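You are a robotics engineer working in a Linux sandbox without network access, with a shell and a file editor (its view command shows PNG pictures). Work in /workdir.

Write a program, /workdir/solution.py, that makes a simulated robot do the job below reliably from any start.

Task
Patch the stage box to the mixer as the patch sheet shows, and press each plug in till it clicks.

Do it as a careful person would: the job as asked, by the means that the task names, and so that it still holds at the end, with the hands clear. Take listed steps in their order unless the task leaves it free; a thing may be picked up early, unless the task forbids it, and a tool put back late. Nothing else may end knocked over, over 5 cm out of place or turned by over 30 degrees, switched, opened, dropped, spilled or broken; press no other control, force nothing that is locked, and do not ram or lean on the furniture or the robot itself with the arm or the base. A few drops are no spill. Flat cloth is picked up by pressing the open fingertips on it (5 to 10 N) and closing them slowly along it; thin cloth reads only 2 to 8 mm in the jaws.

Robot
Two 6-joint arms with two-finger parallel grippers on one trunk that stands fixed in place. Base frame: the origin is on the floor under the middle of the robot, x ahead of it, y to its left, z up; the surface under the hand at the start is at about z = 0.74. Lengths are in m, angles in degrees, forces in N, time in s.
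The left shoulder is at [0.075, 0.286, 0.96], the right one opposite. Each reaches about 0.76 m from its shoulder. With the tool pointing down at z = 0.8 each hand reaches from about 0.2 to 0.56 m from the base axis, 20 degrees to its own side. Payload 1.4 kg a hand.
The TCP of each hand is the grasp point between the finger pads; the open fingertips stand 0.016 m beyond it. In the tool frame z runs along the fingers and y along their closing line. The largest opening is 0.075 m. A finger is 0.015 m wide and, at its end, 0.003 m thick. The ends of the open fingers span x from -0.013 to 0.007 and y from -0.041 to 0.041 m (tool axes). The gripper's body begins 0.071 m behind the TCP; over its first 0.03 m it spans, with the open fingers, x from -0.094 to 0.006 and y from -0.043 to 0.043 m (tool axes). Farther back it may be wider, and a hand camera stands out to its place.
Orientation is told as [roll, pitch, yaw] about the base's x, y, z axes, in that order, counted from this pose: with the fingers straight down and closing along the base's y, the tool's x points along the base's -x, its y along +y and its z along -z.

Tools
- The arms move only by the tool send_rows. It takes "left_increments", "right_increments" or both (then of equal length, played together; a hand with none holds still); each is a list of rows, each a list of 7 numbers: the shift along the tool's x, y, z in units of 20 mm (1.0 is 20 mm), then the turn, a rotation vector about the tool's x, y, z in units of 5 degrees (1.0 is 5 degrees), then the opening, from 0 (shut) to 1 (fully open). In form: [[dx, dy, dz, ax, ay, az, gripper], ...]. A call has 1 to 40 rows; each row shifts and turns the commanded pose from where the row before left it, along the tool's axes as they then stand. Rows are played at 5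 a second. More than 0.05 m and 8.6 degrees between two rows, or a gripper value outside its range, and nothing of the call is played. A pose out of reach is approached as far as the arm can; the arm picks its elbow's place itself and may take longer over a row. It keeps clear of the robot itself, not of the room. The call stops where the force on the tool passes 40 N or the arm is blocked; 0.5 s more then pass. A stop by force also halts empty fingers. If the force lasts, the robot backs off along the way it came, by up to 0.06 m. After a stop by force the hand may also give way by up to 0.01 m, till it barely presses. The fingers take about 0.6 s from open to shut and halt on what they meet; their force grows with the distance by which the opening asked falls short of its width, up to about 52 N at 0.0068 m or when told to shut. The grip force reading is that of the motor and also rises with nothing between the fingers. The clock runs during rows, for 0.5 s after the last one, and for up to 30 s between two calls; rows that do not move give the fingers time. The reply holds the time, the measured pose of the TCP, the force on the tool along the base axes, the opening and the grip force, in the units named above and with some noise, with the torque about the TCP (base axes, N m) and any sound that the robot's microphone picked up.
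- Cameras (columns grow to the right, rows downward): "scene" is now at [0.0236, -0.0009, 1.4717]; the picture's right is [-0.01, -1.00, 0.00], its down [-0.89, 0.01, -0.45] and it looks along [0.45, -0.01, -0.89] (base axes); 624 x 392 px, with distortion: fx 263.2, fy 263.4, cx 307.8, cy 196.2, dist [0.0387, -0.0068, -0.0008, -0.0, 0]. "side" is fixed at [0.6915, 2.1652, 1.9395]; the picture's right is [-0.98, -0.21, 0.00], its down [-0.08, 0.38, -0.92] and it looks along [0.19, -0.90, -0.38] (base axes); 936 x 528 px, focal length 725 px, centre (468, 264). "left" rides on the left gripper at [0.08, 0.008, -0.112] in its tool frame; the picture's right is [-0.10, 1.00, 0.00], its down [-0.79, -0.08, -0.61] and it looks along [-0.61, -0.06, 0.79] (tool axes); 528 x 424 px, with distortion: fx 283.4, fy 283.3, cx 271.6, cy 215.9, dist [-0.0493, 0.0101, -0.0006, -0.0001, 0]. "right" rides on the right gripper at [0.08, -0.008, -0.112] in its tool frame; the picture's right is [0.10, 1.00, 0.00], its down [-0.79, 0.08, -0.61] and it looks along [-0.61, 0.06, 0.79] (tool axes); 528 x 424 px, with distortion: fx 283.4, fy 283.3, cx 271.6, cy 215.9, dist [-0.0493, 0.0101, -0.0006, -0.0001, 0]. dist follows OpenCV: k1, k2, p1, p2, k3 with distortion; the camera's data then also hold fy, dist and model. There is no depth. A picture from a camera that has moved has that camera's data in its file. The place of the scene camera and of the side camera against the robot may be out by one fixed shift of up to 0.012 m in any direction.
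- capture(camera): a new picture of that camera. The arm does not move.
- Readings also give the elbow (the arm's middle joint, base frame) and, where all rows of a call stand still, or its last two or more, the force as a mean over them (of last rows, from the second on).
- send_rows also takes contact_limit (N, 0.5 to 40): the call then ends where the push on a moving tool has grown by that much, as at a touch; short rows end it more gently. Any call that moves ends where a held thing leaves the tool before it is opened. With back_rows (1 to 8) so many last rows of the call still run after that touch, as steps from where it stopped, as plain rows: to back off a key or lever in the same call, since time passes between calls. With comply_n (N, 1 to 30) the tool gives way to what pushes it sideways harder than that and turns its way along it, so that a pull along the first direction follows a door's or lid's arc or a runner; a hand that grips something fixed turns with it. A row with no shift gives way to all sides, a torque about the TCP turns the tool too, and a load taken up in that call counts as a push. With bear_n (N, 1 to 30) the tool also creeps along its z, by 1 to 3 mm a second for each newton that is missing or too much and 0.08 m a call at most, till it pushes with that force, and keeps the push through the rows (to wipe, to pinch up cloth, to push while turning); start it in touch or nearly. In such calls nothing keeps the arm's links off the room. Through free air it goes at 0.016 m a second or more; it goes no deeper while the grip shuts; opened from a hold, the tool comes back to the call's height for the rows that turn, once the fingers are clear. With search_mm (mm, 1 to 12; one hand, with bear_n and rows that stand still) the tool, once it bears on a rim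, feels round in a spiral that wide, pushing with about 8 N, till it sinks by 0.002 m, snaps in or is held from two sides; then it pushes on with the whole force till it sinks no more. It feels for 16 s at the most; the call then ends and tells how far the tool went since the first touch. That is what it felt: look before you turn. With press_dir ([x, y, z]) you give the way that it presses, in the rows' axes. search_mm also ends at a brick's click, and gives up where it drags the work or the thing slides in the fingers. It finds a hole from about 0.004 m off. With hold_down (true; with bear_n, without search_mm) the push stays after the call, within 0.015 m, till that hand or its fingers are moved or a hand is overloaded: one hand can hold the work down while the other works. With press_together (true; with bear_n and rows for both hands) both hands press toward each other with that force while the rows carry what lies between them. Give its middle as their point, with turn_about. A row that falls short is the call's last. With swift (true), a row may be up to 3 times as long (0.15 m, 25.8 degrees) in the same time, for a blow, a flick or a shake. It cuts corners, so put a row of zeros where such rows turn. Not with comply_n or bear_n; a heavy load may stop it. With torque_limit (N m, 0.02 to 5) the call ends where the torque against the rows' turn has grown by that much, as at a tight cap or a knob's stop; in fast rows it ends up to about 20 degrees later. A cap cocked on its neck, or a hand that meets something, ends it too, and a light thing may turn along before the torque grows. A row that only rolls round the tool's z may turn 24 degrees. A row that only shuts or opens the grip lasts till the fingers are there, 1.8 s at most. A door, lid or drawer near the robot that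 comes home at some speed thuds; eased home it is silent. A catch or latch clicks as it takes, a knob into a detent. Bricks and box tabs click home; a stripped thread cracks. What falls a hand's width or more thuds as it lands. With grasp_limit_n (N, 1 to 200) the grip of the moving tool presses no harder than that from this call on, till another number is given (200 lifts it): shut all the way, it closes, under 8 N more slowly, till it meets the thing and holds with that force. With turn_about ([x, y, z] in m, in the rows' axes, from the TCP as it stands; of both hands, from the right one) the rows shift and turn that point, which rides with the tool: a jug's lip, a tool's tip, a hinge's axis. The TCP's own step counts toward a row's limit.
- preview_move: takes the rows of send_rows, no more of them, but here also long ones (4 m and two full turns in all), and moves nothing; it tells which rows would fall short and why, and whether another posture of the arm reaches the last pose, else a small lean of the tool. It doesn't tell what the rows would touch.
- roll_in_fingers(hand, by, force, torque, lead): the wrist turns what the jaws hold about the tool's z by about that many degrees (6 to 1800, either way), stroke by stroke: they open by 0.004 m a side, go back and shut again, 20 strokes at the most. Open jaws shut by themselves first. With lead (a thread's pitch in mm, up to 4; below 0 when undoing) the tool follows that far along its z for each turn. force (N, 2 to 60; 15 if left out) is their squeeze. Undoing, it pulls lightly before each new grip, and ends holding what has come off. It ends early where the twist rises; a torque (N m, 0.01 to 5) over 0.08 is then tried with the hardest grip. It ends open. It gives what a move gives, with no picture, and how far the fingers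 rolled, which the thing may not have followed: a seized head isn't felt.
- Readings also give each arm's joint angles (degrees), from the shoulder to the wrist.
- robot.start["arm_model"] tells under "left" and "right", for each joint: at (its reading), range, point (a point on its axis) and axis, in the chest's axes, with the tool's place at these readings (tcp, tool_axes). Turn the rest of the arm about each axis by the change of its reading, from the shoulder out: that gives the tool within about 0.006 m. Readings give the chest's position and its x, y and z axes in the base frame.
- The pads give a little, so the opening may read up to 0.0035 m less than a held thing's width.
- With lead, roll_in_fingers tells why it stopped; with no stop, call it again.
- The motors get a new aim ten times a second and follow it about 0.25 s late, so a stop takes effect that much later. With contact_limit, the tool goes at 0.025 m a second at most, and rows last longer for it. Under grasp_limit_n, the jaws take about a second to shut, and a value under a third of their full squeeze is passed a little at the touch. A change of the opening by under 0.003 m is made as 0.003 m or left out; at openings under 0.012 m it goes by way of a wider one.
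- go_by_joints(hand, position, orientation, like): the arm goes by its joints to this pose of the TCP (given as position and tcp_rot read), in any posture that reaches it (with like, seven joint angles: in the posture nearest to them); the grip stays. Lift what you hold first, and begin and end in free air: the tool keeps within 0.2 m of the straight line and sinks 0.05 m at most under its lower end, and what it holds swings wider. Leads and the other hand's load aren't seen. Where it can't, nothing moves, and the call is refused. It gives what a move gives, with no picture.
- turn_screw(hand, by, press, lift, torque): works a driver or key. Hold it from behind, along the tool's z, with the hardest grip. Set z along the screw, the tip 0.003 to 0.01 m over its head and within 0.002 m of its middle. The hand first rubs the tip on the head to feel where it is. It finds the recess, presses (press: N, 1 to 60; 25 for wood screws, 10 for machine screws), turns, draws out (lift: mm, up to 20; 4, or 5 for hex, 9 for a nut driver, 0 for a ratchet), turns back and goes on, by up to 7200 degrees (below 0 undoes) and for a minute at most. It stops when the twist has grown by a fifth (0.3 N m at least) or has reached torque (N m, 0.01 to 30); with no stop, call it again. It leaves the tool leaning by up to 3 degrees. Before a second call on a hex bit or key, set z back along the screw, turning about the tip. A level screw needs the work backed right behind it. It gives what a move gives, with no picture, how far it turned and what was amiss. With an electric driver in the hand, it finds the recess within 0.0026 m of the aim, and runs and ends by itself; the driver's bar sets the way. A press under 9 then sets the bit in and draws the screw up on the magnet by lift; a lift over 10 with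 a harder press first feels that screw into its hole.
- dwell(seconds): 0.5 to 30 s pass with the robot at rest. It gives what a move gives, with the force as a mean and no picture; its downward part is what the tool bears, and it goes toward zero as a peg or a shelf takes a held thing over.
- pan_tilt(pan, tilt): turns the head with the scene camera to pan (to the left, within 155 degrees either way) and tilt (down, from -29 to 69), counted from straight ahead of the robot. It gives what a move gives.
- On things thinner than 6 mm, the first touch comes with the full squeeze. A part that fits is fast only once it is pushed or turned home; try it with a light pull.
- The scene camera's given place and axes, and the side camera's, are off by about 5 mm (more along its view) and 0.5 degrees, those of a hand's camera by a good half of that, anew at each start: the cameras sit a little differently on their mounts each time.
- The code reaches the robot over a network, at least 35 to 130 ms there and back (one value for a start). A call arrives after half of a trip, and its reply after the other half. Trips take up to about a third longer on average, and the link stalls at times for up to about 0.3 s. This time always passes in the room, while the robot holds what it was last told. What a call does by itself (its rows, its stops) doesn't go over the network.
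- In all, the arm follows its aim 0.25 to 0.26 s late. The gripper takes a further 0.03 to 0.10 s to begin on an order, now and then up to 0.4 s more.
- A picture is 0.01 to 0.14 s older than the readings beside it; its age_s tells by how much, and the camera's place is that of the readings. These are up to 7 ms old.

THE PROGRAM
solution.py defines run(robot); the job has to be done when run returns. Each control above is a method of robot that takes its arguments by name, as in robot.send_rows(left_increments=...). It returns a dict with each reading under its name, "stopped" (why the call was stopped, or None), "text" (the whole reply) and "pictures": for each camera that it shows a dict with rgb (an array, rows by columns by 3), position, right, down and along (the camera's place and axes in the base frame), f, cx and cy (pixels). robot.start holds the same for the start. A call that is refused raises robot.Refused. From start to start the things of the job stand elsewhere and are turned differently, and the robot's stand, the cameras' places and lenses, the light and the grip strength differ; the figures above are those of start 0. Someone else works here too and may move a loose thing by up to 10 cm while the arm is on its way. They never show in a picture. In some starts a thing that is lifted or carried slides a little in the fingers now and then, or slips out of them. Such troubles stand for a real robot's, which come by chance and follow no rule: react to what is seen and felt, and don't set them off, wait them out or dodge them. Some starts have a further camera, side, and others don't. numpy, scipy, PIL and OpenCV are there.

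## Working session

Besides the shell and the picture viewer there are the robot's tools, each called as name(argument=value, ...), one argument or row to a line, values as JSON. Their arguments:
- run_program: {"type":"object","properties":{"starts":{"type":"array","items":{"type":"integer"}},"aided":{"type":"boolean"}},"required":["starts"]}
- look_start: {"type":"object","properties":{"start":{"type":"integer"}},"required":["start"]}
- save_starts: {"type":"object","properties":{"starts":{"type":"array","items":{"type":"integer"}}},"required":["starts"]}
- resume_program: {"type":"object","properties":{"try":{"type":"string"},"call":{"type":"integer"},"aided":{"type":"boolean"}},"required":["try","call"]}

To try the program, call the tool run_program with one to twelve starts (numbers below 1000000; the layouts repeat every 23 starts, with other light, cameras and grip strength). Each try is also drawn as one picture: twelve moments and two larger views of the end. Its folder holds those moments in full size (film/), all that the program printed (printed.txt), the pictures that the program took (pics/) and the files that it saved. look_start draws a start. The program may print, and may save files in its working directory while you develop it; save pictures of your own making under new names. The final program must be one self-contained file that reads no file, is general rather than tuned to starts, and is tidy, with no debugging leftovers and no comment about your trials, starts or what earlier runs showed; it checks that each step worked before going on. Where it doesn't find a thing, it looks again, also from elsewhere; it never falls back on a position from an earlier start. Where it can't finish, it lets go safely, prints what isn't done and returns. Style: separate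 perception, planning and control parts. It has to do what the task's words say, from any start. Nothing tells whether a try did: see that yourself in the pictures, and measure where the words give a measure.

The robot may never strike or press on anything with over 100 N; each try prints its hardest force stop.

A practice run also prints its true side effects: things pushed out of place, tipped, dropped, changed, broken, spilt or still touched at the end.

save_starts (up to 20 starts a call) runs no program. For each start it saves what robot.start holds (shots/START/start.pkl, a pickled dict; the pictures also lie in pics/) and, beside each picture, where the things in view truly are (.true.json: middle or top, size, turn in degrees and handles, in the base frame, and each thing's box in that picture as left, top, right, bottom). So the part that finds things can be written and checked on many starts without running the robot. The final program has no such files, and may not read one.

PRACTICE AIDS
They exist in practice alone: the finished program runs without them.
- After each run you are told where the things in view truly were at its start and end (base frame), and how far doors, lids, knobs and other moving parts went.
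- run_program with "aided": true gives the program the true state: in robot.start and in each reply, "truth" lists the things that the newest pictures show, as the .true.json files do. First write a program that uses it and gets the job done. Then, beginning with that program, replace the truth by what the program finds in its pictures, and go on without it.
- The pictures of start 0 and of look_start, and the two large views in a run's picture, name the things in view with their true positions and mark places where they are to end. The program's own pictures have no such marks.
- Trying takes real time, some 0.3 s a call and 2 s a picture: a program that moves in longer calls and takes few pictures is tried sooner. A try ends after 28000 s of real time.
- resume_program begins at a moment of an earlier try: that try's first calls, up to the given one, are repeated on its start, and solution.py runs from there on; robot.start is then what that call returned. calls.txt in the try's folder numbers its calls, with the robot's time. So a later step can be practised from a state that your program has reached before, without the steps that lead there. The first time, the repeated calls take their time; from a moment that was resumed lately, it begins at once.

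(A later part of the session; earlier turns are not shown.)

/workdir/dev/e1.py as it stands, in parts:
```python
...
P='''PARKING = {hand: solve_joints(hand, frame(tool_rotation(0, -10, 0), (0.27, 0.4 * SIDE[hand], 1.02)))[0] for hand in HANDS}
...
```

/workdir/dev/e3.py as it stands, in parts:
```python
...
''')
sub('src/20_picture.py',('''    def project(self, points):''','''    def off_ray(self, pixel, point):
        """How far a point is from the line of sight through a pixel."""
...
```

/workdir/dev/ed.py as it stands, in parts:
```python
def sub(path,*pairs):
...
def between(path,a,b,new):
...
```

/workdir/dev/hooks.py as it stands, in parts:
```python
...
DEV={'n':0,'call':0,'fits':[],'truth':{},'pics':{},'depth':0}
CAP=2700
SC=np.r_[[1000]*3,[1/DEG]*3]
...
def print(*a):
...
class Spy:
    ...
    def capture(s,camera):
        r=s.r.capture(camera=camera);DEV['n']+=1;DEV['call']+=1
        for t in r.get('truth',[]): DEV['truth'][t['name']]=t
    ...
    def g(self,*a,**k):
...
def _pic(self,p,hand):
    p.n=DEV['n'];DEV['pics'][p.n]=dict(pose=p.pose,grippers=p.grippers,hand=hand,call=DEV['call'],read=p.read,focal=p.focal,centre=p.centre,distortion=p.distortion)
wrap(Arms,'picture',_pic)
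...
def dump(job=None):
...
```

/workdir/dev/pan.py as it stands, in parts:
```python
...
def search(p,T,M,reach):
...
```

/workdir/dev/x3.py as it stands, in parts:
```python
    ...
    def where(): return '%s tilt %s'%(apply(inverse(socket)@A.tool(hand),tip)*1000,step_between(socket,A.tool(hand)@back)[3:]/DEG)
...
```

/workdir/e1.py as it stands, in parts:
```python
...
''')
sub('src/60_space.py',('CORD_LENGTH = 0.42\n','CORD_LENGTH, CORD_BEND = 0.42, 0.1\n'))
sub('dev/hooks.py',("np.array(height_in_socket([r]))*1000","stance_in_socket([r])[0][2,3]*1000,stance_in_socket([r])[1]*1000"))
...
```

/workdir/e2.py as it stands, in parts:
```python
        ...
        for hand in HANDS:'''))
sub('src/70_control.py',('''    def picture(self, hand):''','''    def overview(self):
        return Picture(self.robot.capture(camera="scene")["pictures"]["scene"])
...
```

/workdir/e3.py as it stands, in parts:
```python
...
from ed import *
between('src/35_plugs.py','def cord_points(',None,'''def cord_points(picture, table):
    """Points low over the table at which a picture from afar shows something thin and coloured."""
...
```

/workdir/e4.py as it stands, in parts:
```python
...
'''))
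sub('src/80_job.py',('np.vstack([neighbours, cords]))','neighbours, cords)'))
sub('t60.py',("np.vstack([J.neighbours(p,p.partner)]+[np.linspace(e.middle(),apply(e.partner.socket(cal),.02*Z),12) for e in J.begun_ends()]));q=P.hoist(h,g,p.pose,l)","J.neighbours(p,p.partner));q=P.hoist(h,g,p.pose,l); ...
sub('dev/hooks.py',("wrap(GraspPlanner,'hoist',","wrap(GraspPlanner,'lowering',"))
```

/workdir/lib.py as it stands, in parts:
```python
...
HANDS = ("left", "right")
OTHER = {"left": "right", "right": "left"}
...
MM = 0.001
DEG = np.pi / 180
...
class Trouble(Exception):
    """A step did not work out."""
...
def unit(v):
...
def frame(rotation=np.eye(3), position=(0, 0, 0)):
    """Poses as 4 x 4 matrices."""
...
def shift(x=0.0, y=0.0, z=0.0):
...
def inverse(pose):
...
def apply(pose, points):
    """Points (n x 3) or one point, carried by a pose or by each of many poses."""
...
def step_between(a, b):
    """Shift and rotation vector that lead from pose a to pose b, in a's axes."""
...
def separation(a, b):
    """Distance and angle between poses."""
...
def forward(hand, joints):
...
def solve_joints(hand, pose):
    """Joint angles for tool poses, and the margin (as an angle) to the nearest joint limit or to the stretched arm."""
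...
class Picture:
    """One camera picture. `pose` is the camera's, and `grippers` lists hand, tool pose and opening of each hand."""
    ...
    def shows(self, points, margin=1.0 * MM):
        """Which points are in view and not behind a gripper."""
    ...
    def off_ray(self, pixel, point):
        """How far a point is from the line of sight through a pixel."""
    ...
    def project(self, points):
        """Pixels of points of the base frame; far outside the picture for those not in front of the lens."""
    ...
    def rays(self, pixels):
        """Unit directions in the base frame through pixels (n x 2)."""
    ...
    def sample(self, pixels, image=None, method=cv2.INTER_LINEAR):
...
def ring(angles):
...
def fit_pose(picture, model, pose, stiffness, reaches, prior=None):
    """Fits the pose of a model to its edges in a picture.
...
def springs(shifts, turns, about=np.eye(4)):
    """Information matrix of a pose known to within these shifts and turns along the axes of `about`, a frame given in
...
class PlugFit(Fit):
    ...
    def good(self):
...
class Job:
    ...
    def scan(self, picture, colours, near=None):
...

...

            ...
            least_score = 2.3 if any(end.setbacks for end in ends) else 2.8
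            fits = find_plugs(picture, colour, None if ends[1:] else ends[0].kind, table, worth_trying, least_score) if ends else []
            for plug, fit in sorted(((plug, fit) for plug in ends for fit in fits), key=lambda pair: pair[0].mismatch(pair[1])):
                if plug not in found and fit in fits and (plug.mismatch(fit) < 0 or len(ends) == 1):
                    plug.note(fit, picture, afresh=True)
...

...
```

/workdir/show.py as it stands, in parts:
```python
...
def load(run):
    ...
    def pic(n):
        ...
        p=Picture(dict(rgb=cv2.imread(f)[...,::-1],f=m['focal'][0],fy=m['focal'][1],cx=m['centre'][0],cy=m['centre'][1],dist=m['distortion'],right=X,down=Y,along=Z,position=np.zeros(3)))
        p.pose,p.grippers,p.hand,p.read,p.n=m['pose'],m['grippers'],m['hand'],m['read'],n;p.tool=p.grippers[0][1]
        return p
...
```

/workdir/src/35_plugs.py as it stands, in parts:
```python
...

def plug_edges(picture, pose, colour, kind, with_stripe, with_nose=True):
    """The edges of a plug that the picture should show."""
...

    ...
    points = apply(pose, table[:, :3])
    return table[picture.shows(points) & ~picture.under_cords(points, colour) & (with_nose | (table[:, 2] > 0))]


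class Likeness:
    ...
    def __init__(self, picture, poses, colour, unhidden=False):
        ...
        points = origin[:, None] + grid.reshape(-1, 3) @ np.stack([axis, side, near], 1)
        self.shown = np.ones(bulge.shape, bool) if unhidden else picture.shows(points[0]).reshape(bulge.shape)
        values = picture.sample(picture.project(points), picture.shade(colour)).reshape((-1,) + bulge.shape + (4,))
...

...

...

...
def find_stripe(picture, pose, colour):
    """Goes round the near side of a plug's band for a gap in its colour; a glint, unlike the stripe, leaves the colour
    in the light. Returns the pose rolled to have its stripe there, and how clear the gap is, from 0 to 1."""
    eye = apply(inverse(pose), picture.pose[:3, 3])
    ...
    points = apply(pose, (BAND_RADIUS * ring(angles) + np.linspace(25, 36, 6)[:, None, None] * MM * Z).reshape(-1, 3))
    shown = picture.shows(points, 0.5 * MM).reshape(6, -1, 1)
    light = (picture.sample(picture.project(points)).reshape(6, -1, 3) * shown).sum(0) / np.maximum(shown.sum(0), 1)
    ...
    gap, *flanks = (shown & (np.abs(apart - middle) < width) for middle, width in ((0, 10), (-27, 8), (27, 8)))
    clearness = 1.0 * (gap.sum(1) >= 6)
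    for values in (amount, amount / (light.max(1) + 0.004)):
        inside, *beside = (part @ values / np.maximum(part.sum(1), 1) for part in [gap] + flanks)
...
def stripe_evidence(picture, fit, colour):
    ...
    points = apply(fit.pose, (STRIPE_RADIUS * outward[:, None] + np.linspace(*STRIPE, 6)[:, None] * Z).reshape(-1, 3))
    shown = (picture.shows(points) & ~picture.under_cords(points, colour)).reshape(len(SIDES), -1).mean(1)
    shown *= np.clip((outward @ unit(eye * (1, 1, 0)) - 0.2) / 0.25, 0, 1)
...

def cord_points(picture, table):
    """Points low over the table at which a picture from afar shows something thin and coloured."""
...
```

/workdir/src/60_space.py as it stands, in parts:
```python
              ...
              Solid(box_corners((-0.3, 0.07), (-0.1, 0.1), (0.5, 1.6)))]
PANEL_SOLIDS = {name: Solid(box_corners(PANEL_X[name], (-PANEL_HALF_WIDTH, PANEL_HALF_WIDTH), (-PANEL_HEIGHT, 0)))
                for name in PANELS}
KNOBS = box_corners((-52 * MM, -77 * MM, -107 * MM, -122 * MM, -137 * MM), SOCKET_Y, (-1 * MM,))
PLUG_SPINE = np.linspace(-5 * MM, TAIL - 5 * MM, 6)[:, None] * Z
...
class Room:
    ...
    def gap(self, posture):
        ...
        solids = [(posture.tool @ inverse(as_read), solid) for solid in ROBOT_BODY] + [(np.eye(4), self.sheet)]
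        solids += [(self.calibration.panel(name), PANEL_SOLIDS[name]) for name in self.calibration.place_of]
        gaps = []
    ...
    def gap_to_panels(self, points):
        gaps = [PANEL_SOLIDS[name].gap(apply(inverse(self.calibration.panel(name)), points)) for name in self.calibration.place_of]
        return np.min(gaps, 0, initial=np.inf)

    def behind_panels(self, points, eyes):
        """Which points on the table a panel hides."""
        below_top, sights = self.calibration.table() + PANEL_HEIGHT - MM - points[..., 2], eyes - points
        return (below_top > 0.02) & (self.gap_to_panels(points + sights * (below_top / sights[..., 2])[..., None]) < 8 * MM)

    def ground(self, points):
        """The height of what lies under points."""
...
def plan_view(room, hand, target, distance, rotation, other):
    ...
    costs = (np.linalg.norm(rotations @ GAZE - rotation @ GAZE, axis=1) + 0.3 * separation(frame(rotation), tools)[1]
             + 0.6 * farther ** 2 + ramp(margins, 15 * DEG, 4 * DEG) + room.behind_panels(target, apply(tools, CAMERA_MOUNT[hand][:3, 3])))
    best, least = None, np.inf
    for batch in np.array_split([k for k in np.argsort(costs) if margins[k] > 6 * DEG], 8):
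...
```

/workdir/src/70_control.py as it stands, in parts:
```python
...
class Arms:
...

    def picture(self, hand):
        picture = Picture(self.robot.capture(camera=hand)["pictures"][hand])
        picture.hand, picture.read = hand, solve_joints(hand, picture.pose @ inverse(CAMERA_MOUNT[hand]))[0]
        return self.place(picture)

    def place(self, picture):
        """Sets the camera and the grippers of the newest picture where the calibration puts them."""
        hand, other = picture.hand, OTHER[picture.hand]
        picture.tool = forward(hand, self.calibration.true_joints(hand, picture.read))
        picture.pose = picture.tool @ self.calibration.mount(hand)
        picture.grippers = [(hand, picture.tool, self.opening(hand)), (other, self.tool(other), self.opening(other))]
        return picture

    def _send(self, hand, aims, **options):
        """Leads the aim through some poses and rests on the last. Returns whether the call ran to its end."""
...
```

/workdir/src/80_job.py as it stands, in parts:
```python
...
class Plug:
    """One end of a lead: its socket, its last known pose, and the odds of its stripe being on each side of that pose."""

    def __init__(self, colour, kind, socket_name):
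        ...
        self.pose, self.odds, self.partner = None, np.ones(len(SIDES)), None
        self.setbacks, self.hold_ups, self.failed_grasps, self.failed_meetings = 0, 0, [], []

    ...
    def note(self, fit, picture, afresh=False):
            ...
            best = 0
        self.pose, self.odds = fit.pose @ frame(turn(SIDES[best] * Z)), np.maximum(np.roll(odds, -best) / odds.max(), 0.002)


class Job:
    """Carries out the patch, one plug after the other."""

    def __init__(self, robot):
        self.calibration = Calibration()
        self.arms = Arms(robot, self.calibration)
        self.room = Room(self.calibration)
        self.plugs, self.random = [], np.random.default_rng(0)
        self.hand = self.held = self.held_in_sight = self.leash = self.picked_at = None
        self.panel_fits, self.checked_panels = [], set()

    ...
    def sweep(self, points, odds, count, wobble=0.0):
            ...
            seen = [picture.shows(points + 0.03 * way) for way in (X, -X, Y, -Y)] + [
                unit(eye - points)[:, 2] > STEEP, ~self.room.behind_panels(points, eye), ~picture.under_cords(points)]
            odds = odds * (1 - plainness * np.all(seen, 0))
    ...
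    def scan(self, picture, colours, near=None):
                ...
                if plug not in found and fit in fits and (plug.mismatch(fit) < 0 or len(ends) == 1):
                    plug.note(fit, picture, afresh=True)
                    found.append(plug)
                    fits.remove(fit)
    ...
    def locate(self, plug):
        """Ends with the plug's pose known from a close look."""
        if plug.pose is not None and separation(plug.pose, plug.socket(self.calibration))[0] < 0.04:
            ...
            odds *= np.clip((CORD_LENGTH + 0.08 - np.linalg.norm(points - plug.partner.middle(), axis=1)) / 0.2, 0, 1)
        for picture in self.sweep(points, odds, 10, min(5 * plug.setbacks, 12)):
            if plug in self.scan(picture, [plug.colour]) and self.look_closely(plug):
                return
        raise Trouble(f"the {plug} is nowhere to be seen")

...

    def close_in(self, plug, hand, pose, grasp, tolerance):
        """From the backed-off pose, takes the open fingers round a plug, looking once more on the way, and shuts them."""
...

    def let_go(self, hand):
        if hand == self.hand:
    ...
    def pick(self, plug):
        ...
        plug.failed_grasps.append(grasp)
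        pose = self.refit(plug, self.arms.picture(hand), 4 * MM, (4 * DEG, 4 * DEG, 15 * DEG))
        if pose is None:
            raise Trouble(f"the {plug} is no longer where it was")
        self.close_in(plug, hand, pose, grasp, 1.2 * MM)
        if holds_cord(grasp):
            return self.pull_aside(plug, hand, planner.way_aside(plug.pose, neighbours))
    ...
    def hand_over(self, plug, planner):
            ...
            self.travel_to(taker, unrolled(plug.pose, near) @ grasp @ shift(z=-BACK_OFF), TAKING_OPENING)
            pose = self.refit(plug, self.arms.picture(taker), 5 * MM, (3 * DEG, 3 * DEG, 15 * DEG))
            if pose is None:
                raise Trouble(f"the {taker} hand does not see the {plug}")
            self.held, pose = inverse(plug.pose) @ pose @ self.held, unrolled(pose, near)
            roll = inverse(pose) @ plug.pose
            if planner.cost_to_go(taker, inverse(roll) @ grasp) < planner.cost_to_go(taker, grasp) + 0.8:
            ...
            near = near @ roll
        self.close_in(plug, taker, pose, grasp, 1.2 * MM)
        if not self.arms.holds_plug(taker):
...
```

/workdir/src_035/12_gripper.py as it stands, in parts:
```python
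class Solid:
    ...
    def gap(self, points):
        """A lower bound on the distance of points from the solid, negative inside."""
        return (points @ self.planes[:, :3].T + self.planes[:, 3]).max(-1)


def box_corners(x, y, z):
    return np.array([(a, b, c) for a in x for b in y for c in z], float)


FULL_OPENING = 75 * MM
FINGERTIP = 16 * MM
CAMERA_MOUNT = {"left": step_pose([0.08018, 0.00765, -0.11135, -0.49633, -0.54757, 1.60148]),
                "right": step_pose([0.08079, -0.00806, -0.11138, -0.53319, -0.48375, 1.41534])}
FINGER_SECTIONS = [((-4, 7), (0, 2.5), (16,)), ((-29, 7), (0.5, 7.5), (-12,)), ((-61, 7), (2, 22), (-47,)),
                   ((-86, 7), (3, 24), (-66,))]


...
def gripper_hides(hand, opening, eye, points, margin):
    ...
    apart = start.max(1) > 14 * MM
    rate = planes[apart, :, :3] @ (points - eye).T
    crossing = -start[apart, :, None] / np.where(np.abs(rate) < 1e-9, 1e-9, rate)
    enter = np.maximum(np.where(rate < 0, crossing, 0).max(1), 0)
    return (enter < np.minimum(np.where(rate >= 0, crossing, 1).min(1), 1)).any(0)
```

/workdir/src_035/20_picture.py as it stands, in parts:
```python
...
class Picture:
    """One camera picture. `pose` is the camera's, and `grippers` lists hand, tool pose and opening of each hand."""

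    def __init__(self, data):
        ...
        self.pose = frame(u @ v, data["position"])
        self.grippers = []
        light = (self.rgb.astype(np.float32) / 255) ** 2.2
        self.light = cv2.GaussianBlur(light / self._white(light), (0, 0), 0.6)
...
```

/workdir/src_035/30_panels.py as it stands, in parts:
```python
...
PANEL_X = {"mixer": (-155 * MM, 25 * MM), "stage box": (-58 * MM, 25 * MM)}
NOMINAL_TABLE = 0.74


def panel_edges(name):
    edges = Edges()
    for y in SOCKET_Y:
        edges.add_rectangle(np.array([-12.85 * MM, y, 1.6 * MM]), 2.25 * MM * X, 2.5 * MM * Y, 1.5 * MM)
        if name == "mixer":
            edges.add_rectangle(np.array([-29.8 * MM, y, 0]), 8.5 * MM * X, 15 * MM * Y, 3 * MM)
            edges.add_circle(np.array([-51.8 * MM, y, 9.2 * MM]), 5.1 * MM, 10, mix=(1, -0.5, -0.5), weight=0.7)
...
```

```bash
cd /workdir && cat > t72.py <<'EOF'
from show import *
from multiprocessing import Pool
def one(run):
    L,pic,d=load(run);out=[]
    for f in L['fits']:
        if f[0]!='plug' or not f[6]: continue
        p=pic(f[1]);p.pose=f[2];pose=f[5];col=f[3]
        ang=np.pi+np.array([-30,-24,-4,0,4,24,30])*DEG
        pts=apply(pose,(BAND_RADIUS*ring(ang)+np.linspace(25,36,6)[:,None,None]*MM*Z).reshape(-1,3))
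        sh=p.shows(pts,.5*MM).reshape(6,-1,1);eye=unit(apply(inverse(pose),p.pose[:3,3])*(1,1,0))
        li=(p.sample(p.project(pts)).reshape(6,-1,3)*sh).sum(0)/np.maximum(sh.sum(0),1);ok=(sh.sum((0,2))>=2)&(ring(ang)@eye>.3)
        fl=[k for k in (0,1,5,6) if ok[k]]
        if not ok[3] or not fl: continue
        ft=fit_pose(p,lambda at:plug_edges(p,at,col,f[4],True),pose,springs(.001,.02),(2,))
        out.append((run,f[1],col,ft.share,li[2:5].min(1).mean(),li[fl].min(1).mean(),li[2:5].max(1).mean(),li[fl].max(1).mean(),abs(step_between(f[7],pose)[5])/DEG if f[7] is not None else -1))
    return out
if __name__=='__main__':
    R=sum(Pool(2).map(one,[d[5:] for d in sorted(glob.glob('runs/035_*'))]),[]);pickle.dump(R,open('t72.pkl','wb'))
    A=np.array([r[3:] for r in R]);q=A[:,1]/A[:,4];q2=A[:,1]/A[:,2]
    for nm,m in (('good',A[:,0]>.85),('poor',A[:,0]<.65)): print(nm,m.sum(),'pale/flankmax',np.percentile(q[m],[0,1,5,25,50,75]).round(2),'pale/flankpale',np.percentile(q2[m],[0,1,5,25,50,75]).round(2))
    for r,a,b in zip(R,q,q2):
        if a<.3 or b<2: print(r[0][9:],r[1],r[2],'s%.2f q%.2f %.1f roll%.0f'%(r[3],a,b,r[-1]),end=' | ')
EOF
time python3 t72.py
```

```text
good 1610 pale/flankmax [0.03 0.27 0.52 1.04 1.27 1.68] pale/flankpale [ 0.42  1.34  3.04  8.42 14.42 21.88]
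poor 33 pale/flankmax [0.01 0.02 0.04 0.1  0.18 0.83] pale/flankpale [0.08 0.09 0.1  0.34 1.11 6.51]
100 64 orange s0.86 q0.63 0.9 roll1 | 100 77 orange s0.96 q0.52 1.3 roll4 | 100 93 yellow s0.96 q0.30 7.0 roll1 | 100 94 yellow s0.92 q0.29 5.9 roll1 | 100 107 red s0.95 q0.45 1.4 roll1 | 100 117 red s0.84 q0.23 1.9 roll-1 | 100 163 green s0.00 q0.09 0.3 roll12 | 100 227 red s0.52 q0.19 1.1 roll63 | 100 232 red s0.35 q0.60 0.9 roll152 | 100 243 red s0.59 q0.15 1.0 roll160 | 101 82 yellow s0.89 q0.25 4.3 roll0 | 101 83 yellow s0.92 q0.25 3.5 roll0 | 101 110 red s0.83 q0.17 1.8 roll123 | 101 133 yellow s0.86 q0.39 1.2 roll33 | 101 135 yellow s0.88 q0.49 1.6 roll6 | 101 136 yellow s0.82 q0.48 1.8 roll1 | 101 171 green s0.60 q0.01 0.3 roll21 | 101 190 green s0.91 q0.03 0.8 roll58 | 101 195 green s0.62 q0.04 0.5 roll107 | 101 217 orange s0.84 q0.26 2.1 roll3 | 104 92 yellow s0.98 q0.49 0.7 roll0 | 104 94 yellow s0.53 q0.49 1.0 roll4 | 104 192 blue s0.80 q0.26 5.1 roll-1 | 104 193 blue s0.35 q0.10 1.8 roll84 | 104 244 blue s0.18 q0.18 1.2 roll133 | 104 247 blue s0.64 q0.17 1.9 roll177 | 104 252 blue s0.38 q0.14 2.2 roll15 | 106 51 orange s0.87 q0.24 5.2 roll0 | 106 67 orange s0.84 q0.32 0.9 roll0 | 106 68 orange s0.95 q0.33 1.1 roll1 | 106 69 orange s0.94 q0.26 1.7 roll0 | 106 71 orange s0.91 q0.46 1.8 roll0 | 106 72 orange s0.89 q0.39 1.5 roll0 | 106 73 orange s0.86 q0.39 1.4 roll0 | 106 74 orange s0.83 q0.38 1.3 roll0 | 106 75 orange s0.82 q0.37 1.3 roll1 | 106 76 orange s0.80 q0.33 1.2 roll0 | 106 118 red s0.93 q0.45 2.0 roll1 | 108 83 yellow s0.91 q0.30 8.2 roll0 | 108 84 yellow s0.96 q0.25 6.7 roll0 | 108 164 blue s0.88 q0.25 0.4 roll115 | 82 49 orange s0.92 q0.26 5.0 roll1 | 82 50 orange s0.93 q0.27 4.5 roll1 | 82 65 orange s0.93 q0.19 1.2 roll1 | 82 77 yellow s0.86 q0.30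 5.9 roll2 | 82 78 yellow s0.91 q0.27 4.1 roll0 | 82 185 blue s0.63 q0.04 0.2 roll102 | 82 197 blue s0.70 q0.05 0.1 roll110 | 82 207 blue s0.51 q0.04 0.2 roll106 | 82 213 blue s0.53 q0.05 0.1 roll109 | 82 219 blue s0.62 q0.10 0.2 roll101 | 82 225 blue s0.56 q0.03 0.1 roll110 | 82 231 blue s0.52 q0.04 0.1 roll113 | 82 238 blue s0.55 q0.11 0.4 roll97 | 84 28 green s0.84 q1.15 1.9 roll1 | 84 29 green s0.85 q1.16 2.0 roll0 | 84 48 orange s0.93 q0.27 3.3 roll1 | 84 83 yellow s0.97 q0.30 3.0 roll1 | 84 84 yellow s0.97 q0.27 5.7 roll1 | 84 85 yellow s0.85 q0.20 4.4 roll1 | 84 173 blue s0.55 q0.25 0.4 roll96 | 84 175 orange s0.63 q0.11 0.7 roll34 | 84 178 green s0.65 q0.68 1.8 roll13 | 86 59 orange s0.87 q0.57 1.8 roll1 | 86 75 orange s0.92 q0.27 0.6 roll2 | 86 76 orange s0.92 q0.25 0.6 roll0 | 86 77 orange s0.92 q0.25 1.1 roll2 | 86 79 orange s0.81 q0.44 1.2 roll0 | 86 80 orange s0.89 q0.52 1.4 roll0 | 86 81 orange s0.87 q0.56 1.5 roll1 | 86 83 orange s0.86 q0.50 1.5 roll0 | 86 89 yellow s0.94 q0.23 3.3 roll1 | 86 90 yellow s0.88 q0.21 3.2 roll0 | 87 81 orange s0.89 q0.53 1.9 roll0 | 87 91 yellow s0.92 q0.30 4.0 roll1 | 87 137 yellow s0.72 q0.20 1.0 roll143 | 88 58 orange s0.91 q0.31 0.9 roll3 | 88 59 orange s0.95 q0.35 1.2 roll2 | 88 60 orange s0.95 q0.35 1.5 roll1 | 88 65 orange s0.79 q0.55 2.0 roll1 | 88 188 blue s0.54 q0.10 0.3 roll82 | 89 57 orange s0.84 q0.66 1.5 roll0 | 89 100 yellow s0.90 q0.30 5.8 roll0 | 89 101 yellow s0.94 q0.23 4.7 roll1 | 89 135 red s0.84 q0.66 1.6 roll1 | 89 167 blue s0.86 q0.79 1.1 roll1 | 89 168 blue s0.90 q0.74 1.0 roll1 | 89 171 blue s0.91 q0.96 1.5 roll1 | 89 172 blue s0.86 q0.94 1.5 roll0 | 89 173 blue s0.88 q0.88 1.4 roll0 | 89 174 blue s0.87 q0.96 1.5 roll0 | 89 175 blue s0.83 q0.90 1.4 roll0 | 89 176 blue s0.83 q0.88 1.4 roll0 | 96 136 red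 s0.92 q0.76 1.9 roll1 | 96 148 yellow s0.87 q0.41 1.0 roll3 | 96 149 yellow s0.91 q0.35 0.9 roll1 | 96 150 yellow s0.97 q0.23 28.7 roll0 | 
real	0m36.078s
user	1m1.483s
sys	0m2.355s
```

```bash
cd /workdir && cat > e5.py <<'EOF'
import sys;sys.path.insert(0,'dev')
from ed import *
sub('src/12_gripper.py',
('''        return (points @ self.planes[:, :3].T + self.planes[:, 3]).max(-1)

''','''        return (points @ self.planes[:, :3].T + self.planes[:, 3]).max(-1)

    def hides(self, eyes, points, margin):
        """Whether the solid, grown by a margin, lies between eyes and points."""
        normals, offsets = self.planes[:, :3].T, self.planes[:, 3]
        return passes_through(eyes @ normals + offsets - margin, (points - eyes) @ normals, -1)


def passes_through(starts, rates, axis):
    """Whether lines get inside all of some planes, given how far outside each they start and how much that changes."""
    crossings = -starts / np.where(np.abs(rates) < 1e-9, 1e-9, rates)
    return np.where(rates < 0, crossings, 0).max(axis, initial=0) < np.where(rates >= 0, crossings, 1).min(axis, initial=1)

'''),
('''    rate = planes[apart, :, :3] @ (points - eye).T
    crossing = -start[apart, :, None] / np.where(np.abs(rate) < 1e-9, 1e-9, rate)
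    enter = np.maximum(np.where(rate < 0, crossing, 0).max(1), 0)
    return (enter < np.minimum(np.where(rate >= 0, crossing, 1).min(1), 1)).any(0)
''','''    return passes_through(start[apart, :, None], planes[apart, :, :3] @ (points - eye).T, 1).any(0)
'''))
sub('src/20_picture.py',
('''`pose` is the camera's, and `grippers` lists hand, tool pose and opening of each hand."""''','''`pose` is the camera's, `grippers` lists hand, tool pose and opening of each hand, and `panels`
    has the pose of each panel that is known."""'''),
('        self.grippers = []\n','        self.grippers, self.panels = [], {}\n'))
solids='''PANEL_SOLIDS = {name: Solid(box_corners(PANEL_X[name], (-PANEL_HALF_WIDTH, PANEL_HALF_WIDTH), (-PANEL_HEIGHT, 0)))
                for name in PANELS}
'''
sub('src/30_panels.py',('NOMINAL_TABLE = 0.74\n\n',solids+'''NOMINAL_TABLE = 0.74


def behind_panels(panels, eyes, points, margin):
    """Which points are hidden by panels, given by their poses and grown by a margin."""
    return np.any([PANEL_SOLIDS[name].hides(apply(inverse(pose), eyes), apply(inverse(pose), points), margin)
                   for name, pose in panels.items()], 0)

'''))
sub('src/60_space.py',(solids,''),
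('''    def behind_panels(self, points, eyes):
        """Which points on the table a panel hides."""
        below_top, sights = self.calibration.table() + PANEL_HEIGHT - MM - points[..., 2], eyes - points
        return (below_top > 0.02) & (self.gap_to_panels(points + sights * (below_top / sights[..., 2])[..., None]) < 8 * MM)

''',''),
('''             + 0.6 * farther ** 2 + ramp(margins, 15 * DEG, 4 * DEG) + room.behind_panels(target, apply(tools, CAMERA_MOUNT[hand][:3, 3])))
''','''             + 0.6 * farther ** 2 + ramp(margins, 15 * DEG, 4 * DEG))
    costs += behind_panels(room.calibration.panels(), apply(tools, CAMERA_MOUNT[hand][:3, 3]), target, 5 * MM)
'''),
('[(self.calibration.panel(name), PANEL_SOLIDS[name]) for name in self.calibration.place_of]','[(pose, PANEL_SOLIDS[name]) for name, pose in self.calibration.panels().items()]'),
('[PANEL_SOLIDS[name].gap(apply(inverse(self.calibration.panel(name)), points)) for name in self.calibration.place_of]','[PANEL_SOLIDS[name].gap(apply(inverse(pose), points)) for name, pose in self.calibration.panels().items()]'))
sub('src/70_control.py',('the camera and the grippers of the newest','the camera, the grippers and the panels of the newest'),
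('''self.opening(other))]
''','''self.opening(other))]
        picture.panels = self.calibration.panels()
'''))
sub('src/35_plugs.py',
('def plug_edges(','''def in_view(picture, points, margin=1.0 * MM):
    return picture.shows(points, margin) & ~behind_panels(picture.panels, picture.pose[:3, 3], points, -3 * MM)


def plug_edges('''),
('return table[picture.shows(points) &','return table[in_view(picture, points) &'),
('picture.shows(points[0]).reshape','in_view(picture, points[0]).reshape'),
('picture.shows(points, 0.5 * MM)','in_view(picture, points, 0.5 * MM)'),
('(picture.shows(points) & ~picture.under','(in_view(picture, points) & ~picture.under'),
('for a gap in its colour; a glint, unlike the stripe, leaves the colour\n    in the light.','for a pale gap in its colour; a glint, unlike the stripe, leaves the\n    colour in the light.'),
('''    clearness = 1.0 * (gap.sum(1) >= 6)
''','''    palest, brightest = (gap * light.min(1)).max(1), (np.any(flanks, 0) * light.max(1)).max(1)
    clearness = (gap.sum(1) >= 6) * np.clip(10 * palest / (brightest + 0.004) - 1, 0, 1)
'''))
sub('src/80_job.py',('~self.room.behind_panels(points, eye)','~behind_panels(picture.panels, eye, points, 5 * MM)'))
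sub('show.py',("p.tool=p.grippers[0][1]","p.tool=p.grippers[0][1];p.panels=m.get('panels') or {k:([v]+[f[4] for f in L['fits'] if f[0]=='panel' and f[3]==k and f[1]<=n])[-1] for k,v in L['panels'].items()}"))
sub('dev/hooks.py',("dict(pose=p.pose,","dict(pose=p.pose,panels=p.panels,"),("DEV['n']+=1;DEV['call']+=1","DEV['n']+=camera in HANDS;DEV['call']+=1"))
EOF
python3 e5.py; sed -n 8,50p src/50_calibration.py; grep -n "\.place(" src/*.py
```

```text
    energy = 9.81 * (links[..., 1:, 2] @ (0.6, 0.5, 0.9, 0.75) + 0.35 * tool[..., 2, 3])
    return (energy[..., :1] - energy[..., 1:]) / 1e-5


class Calibration:
    """The errors of each arm (joint offsets, sag, the camera's seat) and the places of the panels, fitted together to
    all views of the panels. A panel that has been moved gets a new place."""

    SPREADS = np.r_[[2.5 * DEG] * 6, [0.15 * DEG] * 3, [0.5 * DEG] * 3, 2 * MM, 2 * MM, 3.5 * MM, [0.3 * DEG] * 3]

    def __init__(self):
        self.errors = np.zeros((2, 18))
        self.places = np.zeros((0, 4))
        self.place_of = {}
        self.sights = {hand: [] for hand in HANDS}
        self.mount_fits = {}

    def true_joints(self, hand, read, errors=None):
        errors = self.errors[HANDS.index(hand)] if errors is None else errors
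        return read + errors[:6] + errors[6:12] * weight_torques(hand, read)

    def read_joints(self, hand, true):
        return 2 * true - self.true_joints(hand, true)

    def mount(self, hand, errors=None):
        return CAMERA_MOUNT[hand] @ step_pose((self.errors[HANDS.index(hand)] if errors is None else errors)[12:])

    def panel(self, name):
        return self._place_poses(self.places)[self.place_of[name]]

    def table(self):
        return np.median(self.places[:, 2]) - PANEL_HEIGHT if len(self.places) else NOMINAL_TABLE

    @staticmethod
    def _place_poses(places):
        return frame(turn_about(Z, places[:, 3]), places[:, :3])

    def add_sight(self, hand, read, camera, name, fit, moved=False):
        """Takes in a panel's fit, made with the camera at the given pose and the joints as read."""
        if moved or name not in self.place_of:
            self.place_of[name] = len(self.places)
            self.places = np.vstack([self.places, [*fit.pose[:3, 3], np.arctan2(fit.pose[1, 0], fit.pose[0, 0])]])
        play = np.linalg.inv(springs(0.6 * MM, 0.12 * DEG, inverse(fit.pose) @ camera))
src/70_control.py:56:        return self.place(picture)
```

```bash
cd /workdir && for f in runs/03[245]_*/log.txt; do grep -B1 -E "no longer (before|where)|does not see" $f | grep -v "^--" | paste - - | sed -E "s/\[.*\] BAD//; s/!!.*: the//; s/ +/ /g" | sed "s/^/$(echo $f | cut -c6-17 | tr -d 'start/l')/"; done | cut -c1-150
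```

```text
032_61 pic57 right fit orange female share 0.59 n33 sc2.4 frnan st1 	 right hand does not see the orange female plug
032_61 pic156 right fit blue male share 0.44 n23 sc2.1 frnan st1 	 blue male plug is no longer before the right hand
032_61 pic158 right fit blue male share 0.48 n22 sc3.0 fr0.45 st1 	 right hand does not see the blue male plug
032_61 pic160 right fit blue male share 0.49 n28 sc2.3 fr0.45 st1 	 right hand does not see the blue male plug
032_63 pic154 right fit blue male share 0.47 n22 sc0.8 fr0.66 st0 	 right hand does not see the blue male plug
032_65 pic83 left fit blue female share 0.64 n37 sc1.3 fr0.26 st0 	 blue female plug is no longer where it was
032_66 pic55 right fit orange female share 0.39 n18 sc1.3 frnan st0 	 right hand does not see the orange female plug
032_66 pic57 right fit orange female share 0.59 n27 sc1.7 frnan st0 	 right hand does not see the orange female plug
032_66 pic59 right fit orange female share 0.35 n17 sc1.4 frnan st0 	 right hand does not see the orange female plug
034_68 pic122 right fit red male share 0.63 n51 sc1.1 fr0.74 st1 	 red male plug is no longer where it was
034_75 pic56 right fit orange female share 0.38 n25 sc1.9 fr0.48 st1 	 right hand does not see the orange female plug
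034_75 pic59 right fit orange female share 0.00 n0 sc1.2 frnan st0 	 orange female plug is no longer before the right hand
034_75 pic62 right fit orange female share 0.40 n10 sc1.3 frnan st0 	 orange female plug is no longer before the right hand
034_75 pic127 right fit orange male share 0.34 n19 sc-0.0 fr0.89 st1 	 right hand does not see the orange male plug
035_100 pic232 left fit red male share 0.36 n29 sc0.9 fr0.74 st1 	 red male plug is no longer where it was
035_100 pic239 right fit red male share 0.25 n13 sc-0.2 fr0.73 st0 	 red male plug is no longer where it was
035_100 pic242 left fit red male share 0.66 n32 sc1.1 fr0.55 st1 	 red male plug is no longer before the left hand
035_101 pic131 right fit yellow male share 0.52 n30 sc3.3 fr0.45 st1 	 right hand does not see the yellow male plug
035_101 pic147 left fit blue male share 0.65 n32 sc-0.0 fr0.60 st0 	 blue male plug is no longer before the left hand
035_101 pic182 right fit green male share 0.83 n18 sc1.9 fr0.78 st0 	 green male plug is no longer where it was
035_101 pic188 right fit green male share 0.57 n30 sc2.2 fr0.15 st0 	 green male plug is no longer before the right hand
035_101 pic193 right fit green male share 0.28 n11 sc0.0 fr0.62 st0 	 green male plug is no longer where it was
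035_104 pic71 left fit orange male share 0.28 n14 sc-1.0 fr0.61 st0 	 orange male plug is no longer before the left hand
035_104 pic94 right fit yellow female share 0.53 n35 sc2.1 fr0.57 st1 	 yellow female plug is no longer before the right hand
035_104 pic97 right fit yellow female share 0.55 n36 sc3.3 fr0.34 st1 	 yellow female plug is no longer before the right hand
035_104 pic100 right fit yellow female share 0.57 n18 sc3.5 frnan st1 	 yellow female plug is no longer before the right hand
035_104 pic193 right fit blue male share 0.35 n22 sc2.4 fr0.46 st1 	 blue male plug is no longer where it was
035_108 pic146 right fit blue male share 0.62 n37 sc3.5 fr0.57 st1 	 right hand does not see the blue male plug
035_82 pic232 right fit blue female share 0.90 n23 sc2.9 fr0.23 st0 [-2.2 0.7 2. 1.6 0.1 0.2] 	 blue female plug is no longer where it was
035_82 pic239 right fit blue female share 0.96 n23 sc1.7 fr0.43 st0 [-1.1 1.3 1.9 2.5 -1.1 14.9] 	 blue female plug is no longer where it was
035_84 pic53 right fit orange female share 0.00 n0 sc0.9 frnan st0 	 orange female plug is no longer before the right hand
035_87 pic104 left fit red female share 0.65 n44 sc-1.1 fr0.26 st1 	 left hand does not see the red female plug
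035_96 pic106 left fit red female share 0.73 n26 sc1.3 fr0.19 st0 	 left hand does not see the red female plug
```

```bash
cd /workdir && cat > e6.py <<'EOF'
import sys;sys.path.insert(0,'dev')
from ed import *
sub('src/50_calibration.py',('''    def table(self):''','''    def panels(self):
        return {name: self.panel(name) for name in self.place_of}

    def table(self):'''))
between('src/70_control.py','    def picture(self, hand):','    def _send(','''    def picture(self, hand):
        """A picture by a hand, with the camera, the grippers and the panels where the calibration puts them."""
        picture, other = Picture(self.robot.capture(camera=hand)["pictures"][hand]), OTHER[hand]
        picture.hand, picture.read = hand, solve_joints(hand, picture.pose @ inverse(CAMERA_MOUNT[hand]))[0]
        picture.tool = forward(hand, self.calibration.true_joints(hand, picture.read))
        picture.pose, picture.panels = picture.tool @ self.calibration.mount(hand), self.calibration.panels()
        picture.grippers = [(hand, picture.tool, self.opening(hand)), (other, self.tool(other), self.opening(other))]
        return picture

''')
sub('src/35_plugs.py',('def cord_points(','''def crossing_shift(point, ray, lines):
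    """The shift along a line of sight that takes a point to where earlier lines (point, ray) cross it; None if none does."""
    pulls, weights = [], []
    for other_point, other_ray in lines:
        offset, slant = np.cross(other_point - point, other_ray), np.cross(ray, other_ray)
        along = np.clip(offset @ slant / (slant @ slant + 1e-4), -0.04, 0.04)
        if np.linalg.norm(offset - along * slant) < 7 * MM:
            pulls.append(offset @ slant)
            weights.append(slant @ slant)
    return sum(pulls) / (sum(weights) + 0.04) * ray if pulls else None


def cord_points('''))
sub('src/80_job.py',
('''    """One end of a lead: its socket, its last known pose, and the odds of its stripe being on each side of that pose."""''',
'''    """One end of a lead: its socket, its last known pose, the odds of its stripe being on each side of that pose, and
    the lines of sight along which it has been found."""'''),
('''        self.setbacks, self.hold_ups,''','''        self.sight_lines, self.seen_twice = [], False
        self.setbacks, self.hold_ups,'''),
('''odds.max(), 0.002)

''','''odds.max(), 0.002)

    def note_find(self, fit, picture, table):
        """Takes in a fit from a search. Unless the plug lies on the table, one picture tells its distance poorly."""
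        self.note(fit, picture, afresh=True)
        band = apply(fit.pose, AT_BAND[:3, 3])
        line = band, unit(band - picture.pose[:3, 3])
        change = crossing_shift(*line, self.sight_lines)
        self.sight_lines, self.seen_twice = self.sight_lines[-3:] + [line], change is not None
        if self.seen_twice and np.abs(apply(fit.pose, PLUG_SPINE)[:, 2] - table - PLUG_RADIUS).max() > 7 * MM:
            self.pose = frame(position=change) @ self.pose

'''),
('''                    plug.note(fit, picture, afresh=True)
                    found''','''                    plug.note_find(fit, picture, table)
                    found'''),
('''                plug.note(fit, picture, afresh=True)
                found''','''                plug.note_find(fit, picture, self.calibration.table())
                found'''),
('''        for picture in self.sweep(points, odds, 10, min(5 * plug.setbacks, 12)):
            if plug in self.scan(picture, [plug.colour]) and self.look_closely(plug):
                return
''','''        looked_in_vain = False
        for picture in self.sweep(points, odds, 10, min(5 * plug.setbacks, 12)):
            if plug in self.scan(picture, [plug.colour]):
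                if looked_in_vain and plug.seen_twice or self.look_closely(plug):
                    return
                looked_in_vain = True
'''),
("Ends with the plug's pose known from a close look.","Ends with the plug's pose known from a close look, or else from two looks from farther off."),
('''        pose = self.refit(plug, self.arms.picture(hand), 4 * MM, (4 * DEG, 4 * DEG, 15 * DEG))
        if pose is None:
            raise Trouble(f"the {plug} is no longer where it was")
        self.close_in(plug, hand, pose, grasp, 1.2 * MM)
''','''        pose = plug.pose
        seen = self.refit(plug, self.arms.picture(hand), 4 * MM, (4 * DEG, 4 * DEG, 15 * DEG))
        self.close_in(plug, hand, pose, grasp, seen is not None)
'''),
('''            pose = self.refit(plug, self.arms.picture(taker), 5 * MM, (3 * DEG, 3 * DEG, 15 * DEG))
            if pose is None:
                raise Trouble(f"the {taker} hand does not see the {plug}")
            self.held, pose = inverse(plug.pose) @ pose @ self.held, unrolled(pose, near)
            roll''','''            seen = self.refit(plug, self.arms.picture(taker), 5 * MM, (3 * DEG, 3 * DEG, 15 * DEG))
            if seen is not None:
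                self.held = inverse(plug.pose) @ seen @ self.held
            pose = unrolled(plug.pose, near)
            roll'''),
('self.close_in(plug, taker, pose, grasp, 1.2 * MM)','self.close_in(plug, taker, pose, grasp, seen is not None)'))
between('src/80_job.py','    def close_in(','    def let_go(','''    def close_in(self, plug, hand, planned, grasp, seen):
        """From the backed-off pose, takes the open fingers round a plug, with its roll as planned, and shuts them. The
        hand looks once more on the way, and must have seen the plug at least once."""
        self.arms.settle(hand, unrolled(plug.pose, planned) @ grasp @ shift(z=-22 * MM), 2 * MM, tries=2)
        if self.refit(plug, self.arms.picture(hand), (2 if seen else 4) * MM, (2 * DEG, 2 * DEG, 10 * DEG)) is None and not seen:
            raise Trouble(f"the {hand} hand does not see the {plug}")
        self.arms.settle(hand, unrolled(plug.pose, planned) @ grasp, 1.2 * MM, tries=3)
        self.arms.grip(hand, 0)

''')
EOF
python3 e6.py && python3 build.py && cat > t73.py <<'EOF'
"""search for a plug in logged pictures, with triangulation"""
from show import *
np.set_printoptions(precision=1,suppress=True)
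L,pic,d=load(sys.argv[1]);col=sys.argv[2];P=Plug(col,'male','1');table=L['cal']['places'][0][2]-PANEL_HEIGHT
for n in range(int(sys.argv[3]),int(sys.argv[4])+1):
    p=pic(n);band=apply(L['plugs'][col+' female plug'],AT_BAND[:3,3])
    for f in find_plugs(p,col,'male',table,lambda s:-p.rays([s])[0,2]>STEEP and p.off_ray(s,band)>.015,2.3):
        P.note_find(f,p,table);print(n,p.hand,'s%.2f n%.0f sc%.1f st%d'%(f.share,f.count,f.score,f.with_stripe),apply(f.pose,AT_BAND[:3,3])*1000,f.pose[:3,2],P.seen_twice,apply(P.pose,AT_BAND[:3,3])*1000,P.middle()*1000)
EOF
python3 t73.py 035_start104 blue 163 192 > /tmp/a.txt & python3 t73.py 035_start100 red 204 246; wait; cat /tmp/a.txt; grep -h "male plug middle" runs/035_start104/*.txt | head -2
```

```text
213 left s0.68 n36 sc3.5 st0 [398.3  13.9 761. ] [ 0.1 -0.9  0.4] False [398.3  13.9 761. ] [397.   22.8 757.3]
222 right s0.88 n45 sc3.1 st0 [397.7  24.2 746.8] [ 0.1 -0.9  0.3] True [397.8  14.  759.5] [396.6  23.2 756.5]
230 left s0.85 n40 sc3.7 st0 [397.6  15.  760.3] [ 0.1 -0.9  0.4] True [397.7  14.3 759. ] [396.7  23.4 755.6]
231 left s0.85 n45 sc3.7 st0 [395.4   9.9 753.5] [ 0.1 -0.9  0.3] True [394.8  13.2 758.4] [393.9  22.3 755.2]
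238 left s0.76 n41 sc3.4 st0 [398.3   8.6 750.5] [ 0.1 -1.   0.2] True [398.3   8.6 750.5] [397.2  18.1 748.6]
240 left s0.68 n36 sc3.5 st0 [398.7  12.1 748.4] [ 0.1 -1.   0.2] True [399.3  12.5 757.5] [397.8  21.9 755.2]
245 left s0.82 n39 sc3.6 st0 [397.1   9.7 752. ] [ 0.1 -1.   0.2] True [396.9  10.7 754.3] [396.1  20.1 751.9]
246 left s0.69 n37 sc3.6 st0 [400.3  10.5 748.8] [ 0.2 -1.   0.2] True [400.3  11.4 754. ] [398.8  20.8 751.8]
163 left s0.80 n41 sc3.2 st0 [ 425.5 -116.4  780.8] [ 0.4 -0.5  0.8] False [ 425.5 -116.4  780.8] [ 422.1 -111.5  773.1]
169 right s0.72 n38 sc2.1 st0 [ 413.7 -137.6  805. ] [-0.4  0.6 -0.7] True [ 425.8 -119.7  779.3] [ 429.6 -125.3  786.3]
171 left s0.81 n43 sc3.3 st0 [ 426.3 -116.3  778.8] [ 0.4 -0.5  0.8] True [ 426.7 -118.   777. ] [ 423.2 -113.   769.4]
174 right s0.88 n43 sc3.2 st0 [ 425.1 -134.7  797.4] [ 0.3 -0.6  0.7] True [ 427.9 -118.9  777.9] [ 424.8 -113.1  770.7]
179 left s0.82 n43 sc3.4 st0 [ 425.8 -117.6  776.2] [ 0.4 -0.5  0.8] True [ 425.8 -117.6  776.2] [ 422.1 -112.5  768.7]
179 left s0.74 n40 sc2.7 st1 [475.  -43.9 828.4] [-0.1  0.3  1. ] False [475.  -43.9 828.4] [476.  -46.7 819.1]
183 left s0.77 n38 sc3.3 st0 [ 426.8 -119.5  778. ] [ 0.4 -0.6  0.7] True [ 427.  -119.9  777.3] [ 423.6 -114.3  770. ]
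183 left s0.78 n40 sc2.1 st0 [ 477.9 -102.1  810.8] [ 0.1 -1.  -0.1] False [ 477.9 -102.1  810.8] [477.2 -92.5 812.2]
184 right s0.87 n40 sc2.9 st0 [ 435.5 -127.6  805.3] [ 0.3 -0.6  0.8] True [ 428.7 -119.7  775.6] [ 425.5 -114.2  768.2]
187 left s0.80 n38 sc3.0 st0 [ 429.6 -123.5  775.2] [ 0.3 -0.5  0.8] True [ 428.2 -120.9  778.3] [ 425.2 -115.9  770.4]
```

```bash
cd /workdir && cat src_035/*.py > lib35.py && cat > t74.py <<'EOF'
from show import *
import lib35
from multiprocessing import Pool
np.set_printoptions(precision=1,suppress=True)
def one(run):
    L,pic,d=load(run);n=0;t=[0,0]
    for f in L['fits']:
        if f[0]!='plug' or f[7] is None: continue
        p=pic(f[1]);p.pose=f[2];nose=not(f[7][2,2]>.95 and f[7][2,3]<.84)
        t0=time.process_time();a=lib35.fit_plug(p,f[3],f[4],f[7],f[8],nose);t1=time.process_time();b=fit_plug(p,f[3],f[4],f[7],f[8],nose);n+=1;t[0]+=t1-t0;t[1]+=time.process_time()-t1
        s=step_between(a.pose,b.pose)*np.r_[[1000]*3,[1/DEG]*3]
        if a.good()!=b.good() or (a.good() and (a.with_stripe!=b.with_stripe or abs(s[:3]).max()>1.5)): print(run[9:],f[1],f[3],f[4][0],*['%d s%.2f n%.0f st%d'%(x.good(),x.share,x.count,x.with_stripe) for x in (a,b)],s[:3],round(s[5]),'z%.0f'%(f[7][2,3]*1000))
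    return n,t
import time
if __name__=='__main__': print(Pool(2).map(one,['035_start%s'%s for s in sys.argv[1:]]))
EOF
time python3 t74.py 82 100 101 104 106 86
```

```text
82 197 blue f 1 s0.74 n26 st1 1 s0.75 n27 st0 [-0.   0.1  0.1] -110 z793
82 207 blue f 0 s0.56 n15 st1 1 s0.67 n16 st1 [0.  0.1 0.1] 7 z793
82 219 blue f 0 s0.60 n20 st1 1 s0.62 n21 st0 [ 0.   0.  -0.1] -101 z794
82 225 blue f 1 s0.63 n22 st1 0 s0.59 n21 st0 [-0.5 -0.1  1.4] -110 z794
104 164 blue m 0 s0.71 n22 st0 1 s0.77 n21 st0 [2.1 0.3 1.5] 2 z752
104 172 blue m 1 s0.73 n21 st0 1 s0.82 n20 st0 [-3.4 -5.3 -4.4] 0 z755
104 180 blue m 1 s0.81 n25 st0 1 s0.90 n23 st0 [ 1.1  1.6 -0.1] 1 z752
104 193 blue m 0 s0.35 n22 st1 1 s0.81 n30 st0 [-0.8  1.4  2.1] -86 z773
104 247 blue m 0 s0.60 n24 st1 1 s0.70 n26 st1 [1.4 0.5 0. ] 5 z781
100 215 red m 0 s0.59 n48 st1 1 s0.70 n48 st1 [-0.6  0.5 -0.1] -2 z748
100 223 red m 0 s0.58 n31 st0 1 s0.84 n31 st0 [-0.  0. -0.] 0 z750
100 227 red m 0 s0.53 n43 st1 1 s0.84 n31 st0 [-5.3 -0.7 -0.5] 56 z750
100 243 red m 0 s0.58 n47 st1 1 s0.86 n34 st0 [-3.   1.  -0.3] 165 z749
101 171 green m 0 s0.61 n27 st1 1 s0.90 n26 st0 [-0.1 -0.1 -0. ] -21 z808
101 183 green m 1 s0.78 n24 st0 1 s0.77 n29 st1 [12.8 -8.2 -3. ] 69 z793
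101 187 green m 1 s0.69 n38 st0 1 s0.69 n38 st0 [-1.7  1.2  3. ] 3 z807
101 190 green m 1 s0.91 n30 st1 1 s0.86 n27 st0 [1.9 5.1 1.5] -62 z799
101 195 green m 1 s0.62 n24 st1 1 s0.85 n26 st0 [-3.  -3.8 -2.9] -113 z800
[(254, [23.97368344299998, 21.411949176999975]), (162, [13.406632617999994, 11.288826725999998]), (190, [16.569874485, 14.592136849000024]), (155, [13.603330269000011, 11.774882736000002]), (162, [14.212681108999988, 12.688635964999968]), (175, [14.552275202000061, 12.770330734999845])]
real	1m46.207s
user	3m12.619s
sys	0m1.455s
```

```bash
cd /workdir && cat > e7.py <<'EOF'
import sys;sys.path.insert(0,'dev')
from ed import *
sub('src/80_job.py',('''if ends else []
''','''if ends else []
            fits = [fit for fit in fits if all(separation(fit.pose, plug.socket(self.calibration))[0] > 0.015 for plug in self.room.seated)]
'''))
EOF
python3 e7.py; sed -i 's/^CAP=2700/CAP=2600/' dev/hooks.py; python3 build.py dev/hooks.py; python3 t60.py 3 5 | cut -c1-250; python3 - <<'EOF'
import ast,builtins,sys
src=open('/workdir/lib.py').read();t=ast.parse(src);import lib
defined=set(dir(lib))|set(dir(builtins))
for f in ast.walk(t):
    if isinstance(f,ast.FunctionDef) and any(f in getattr(c,'body',[]) for c in [t]+[c for c in t.body if isinstance(c,ast.ClassDef)]):
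        loc={n.id for n in ast.walk(f) if isinstance(n,ast.Name) and isinstance(n.ctx,ast.Store)}|{a.arg for a in ast.walk(f) if isinstance(a,ast.arg)}|{g.name for g in ast.walk(f) if isinstance(g,(ast.FunctionDef,ast.ExceptHandler))}
        used={n.id for n in ast.walk(f) if isinstance(n,ast.Name) and isinstance(n.ctx,ast.Load)}
        if used-loc-defined: print('UNDEF',f.name,used-loc-defined)
        if loc-used-{f.name,'_','self',None}: print('unused',f.name,loc-used-{f.name,'_','self',None})
import numpy as np
print(lib.behind_panels({},np.zeros((5,3)),np.ones(3),0))
EOF
rm -rf src_040; cp -r src src_040; df -h /workdir | tail -1
```

```text
278 56
 3 x0.46 | bF 1.9 H1 b45 | gF 3.3 H2 b45 | oFL[-6 25] n3 z1.47 t-0.1 r105,45 v1 2.6 H1 b45 | oM 1.6 H1 b45 | yFL[-12  28] n3 z1.50 t-0.3 r128,70 v1 3.0 H1 b45 | rFL[ -4 -25] n3 z1.45 t-0.0 r89,40 v1 3.9 H1 b45 | rM 1.5 H1 b32 | yM 2.0 H1 b32 | gM 2.0
     arch [ 0  0  0  0  0  0 15  0  2  4  1]; last5 arch,cost,post,leash,drape,z [0.   0.41 0.01 0.19 0.02 0.97]
 5 x0.46 | bF 2.1 H1 b45 | gF 3.5 H2 b45 | oFL[-10  25] n3 z1.48 t-0.2 r119,35 v1 2.1 H1 b32 | oM 1.7 H1 b32 | yFL[-12  26] n3 z1.47 t-0.1 r125,21 v1 5.8 H1 b45 | rFL[ -2 -25] n3 z1.45 t0.0 r99,38 v1 3.1 H1 b45 | rM 2.7 H1 b45 | yM 2.0 H1 b32 | gM 2.
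     arch [ 0  0  0  0  0  0 29  7  5  7  0]; last5 arch,cost,post,leash,drape,z [0.01 0.71 0.1  0.27 0.05 0.98]
unused read_sheet {'texts'}
False
/dev/vda        252G  4.9G   77G   6% /
```

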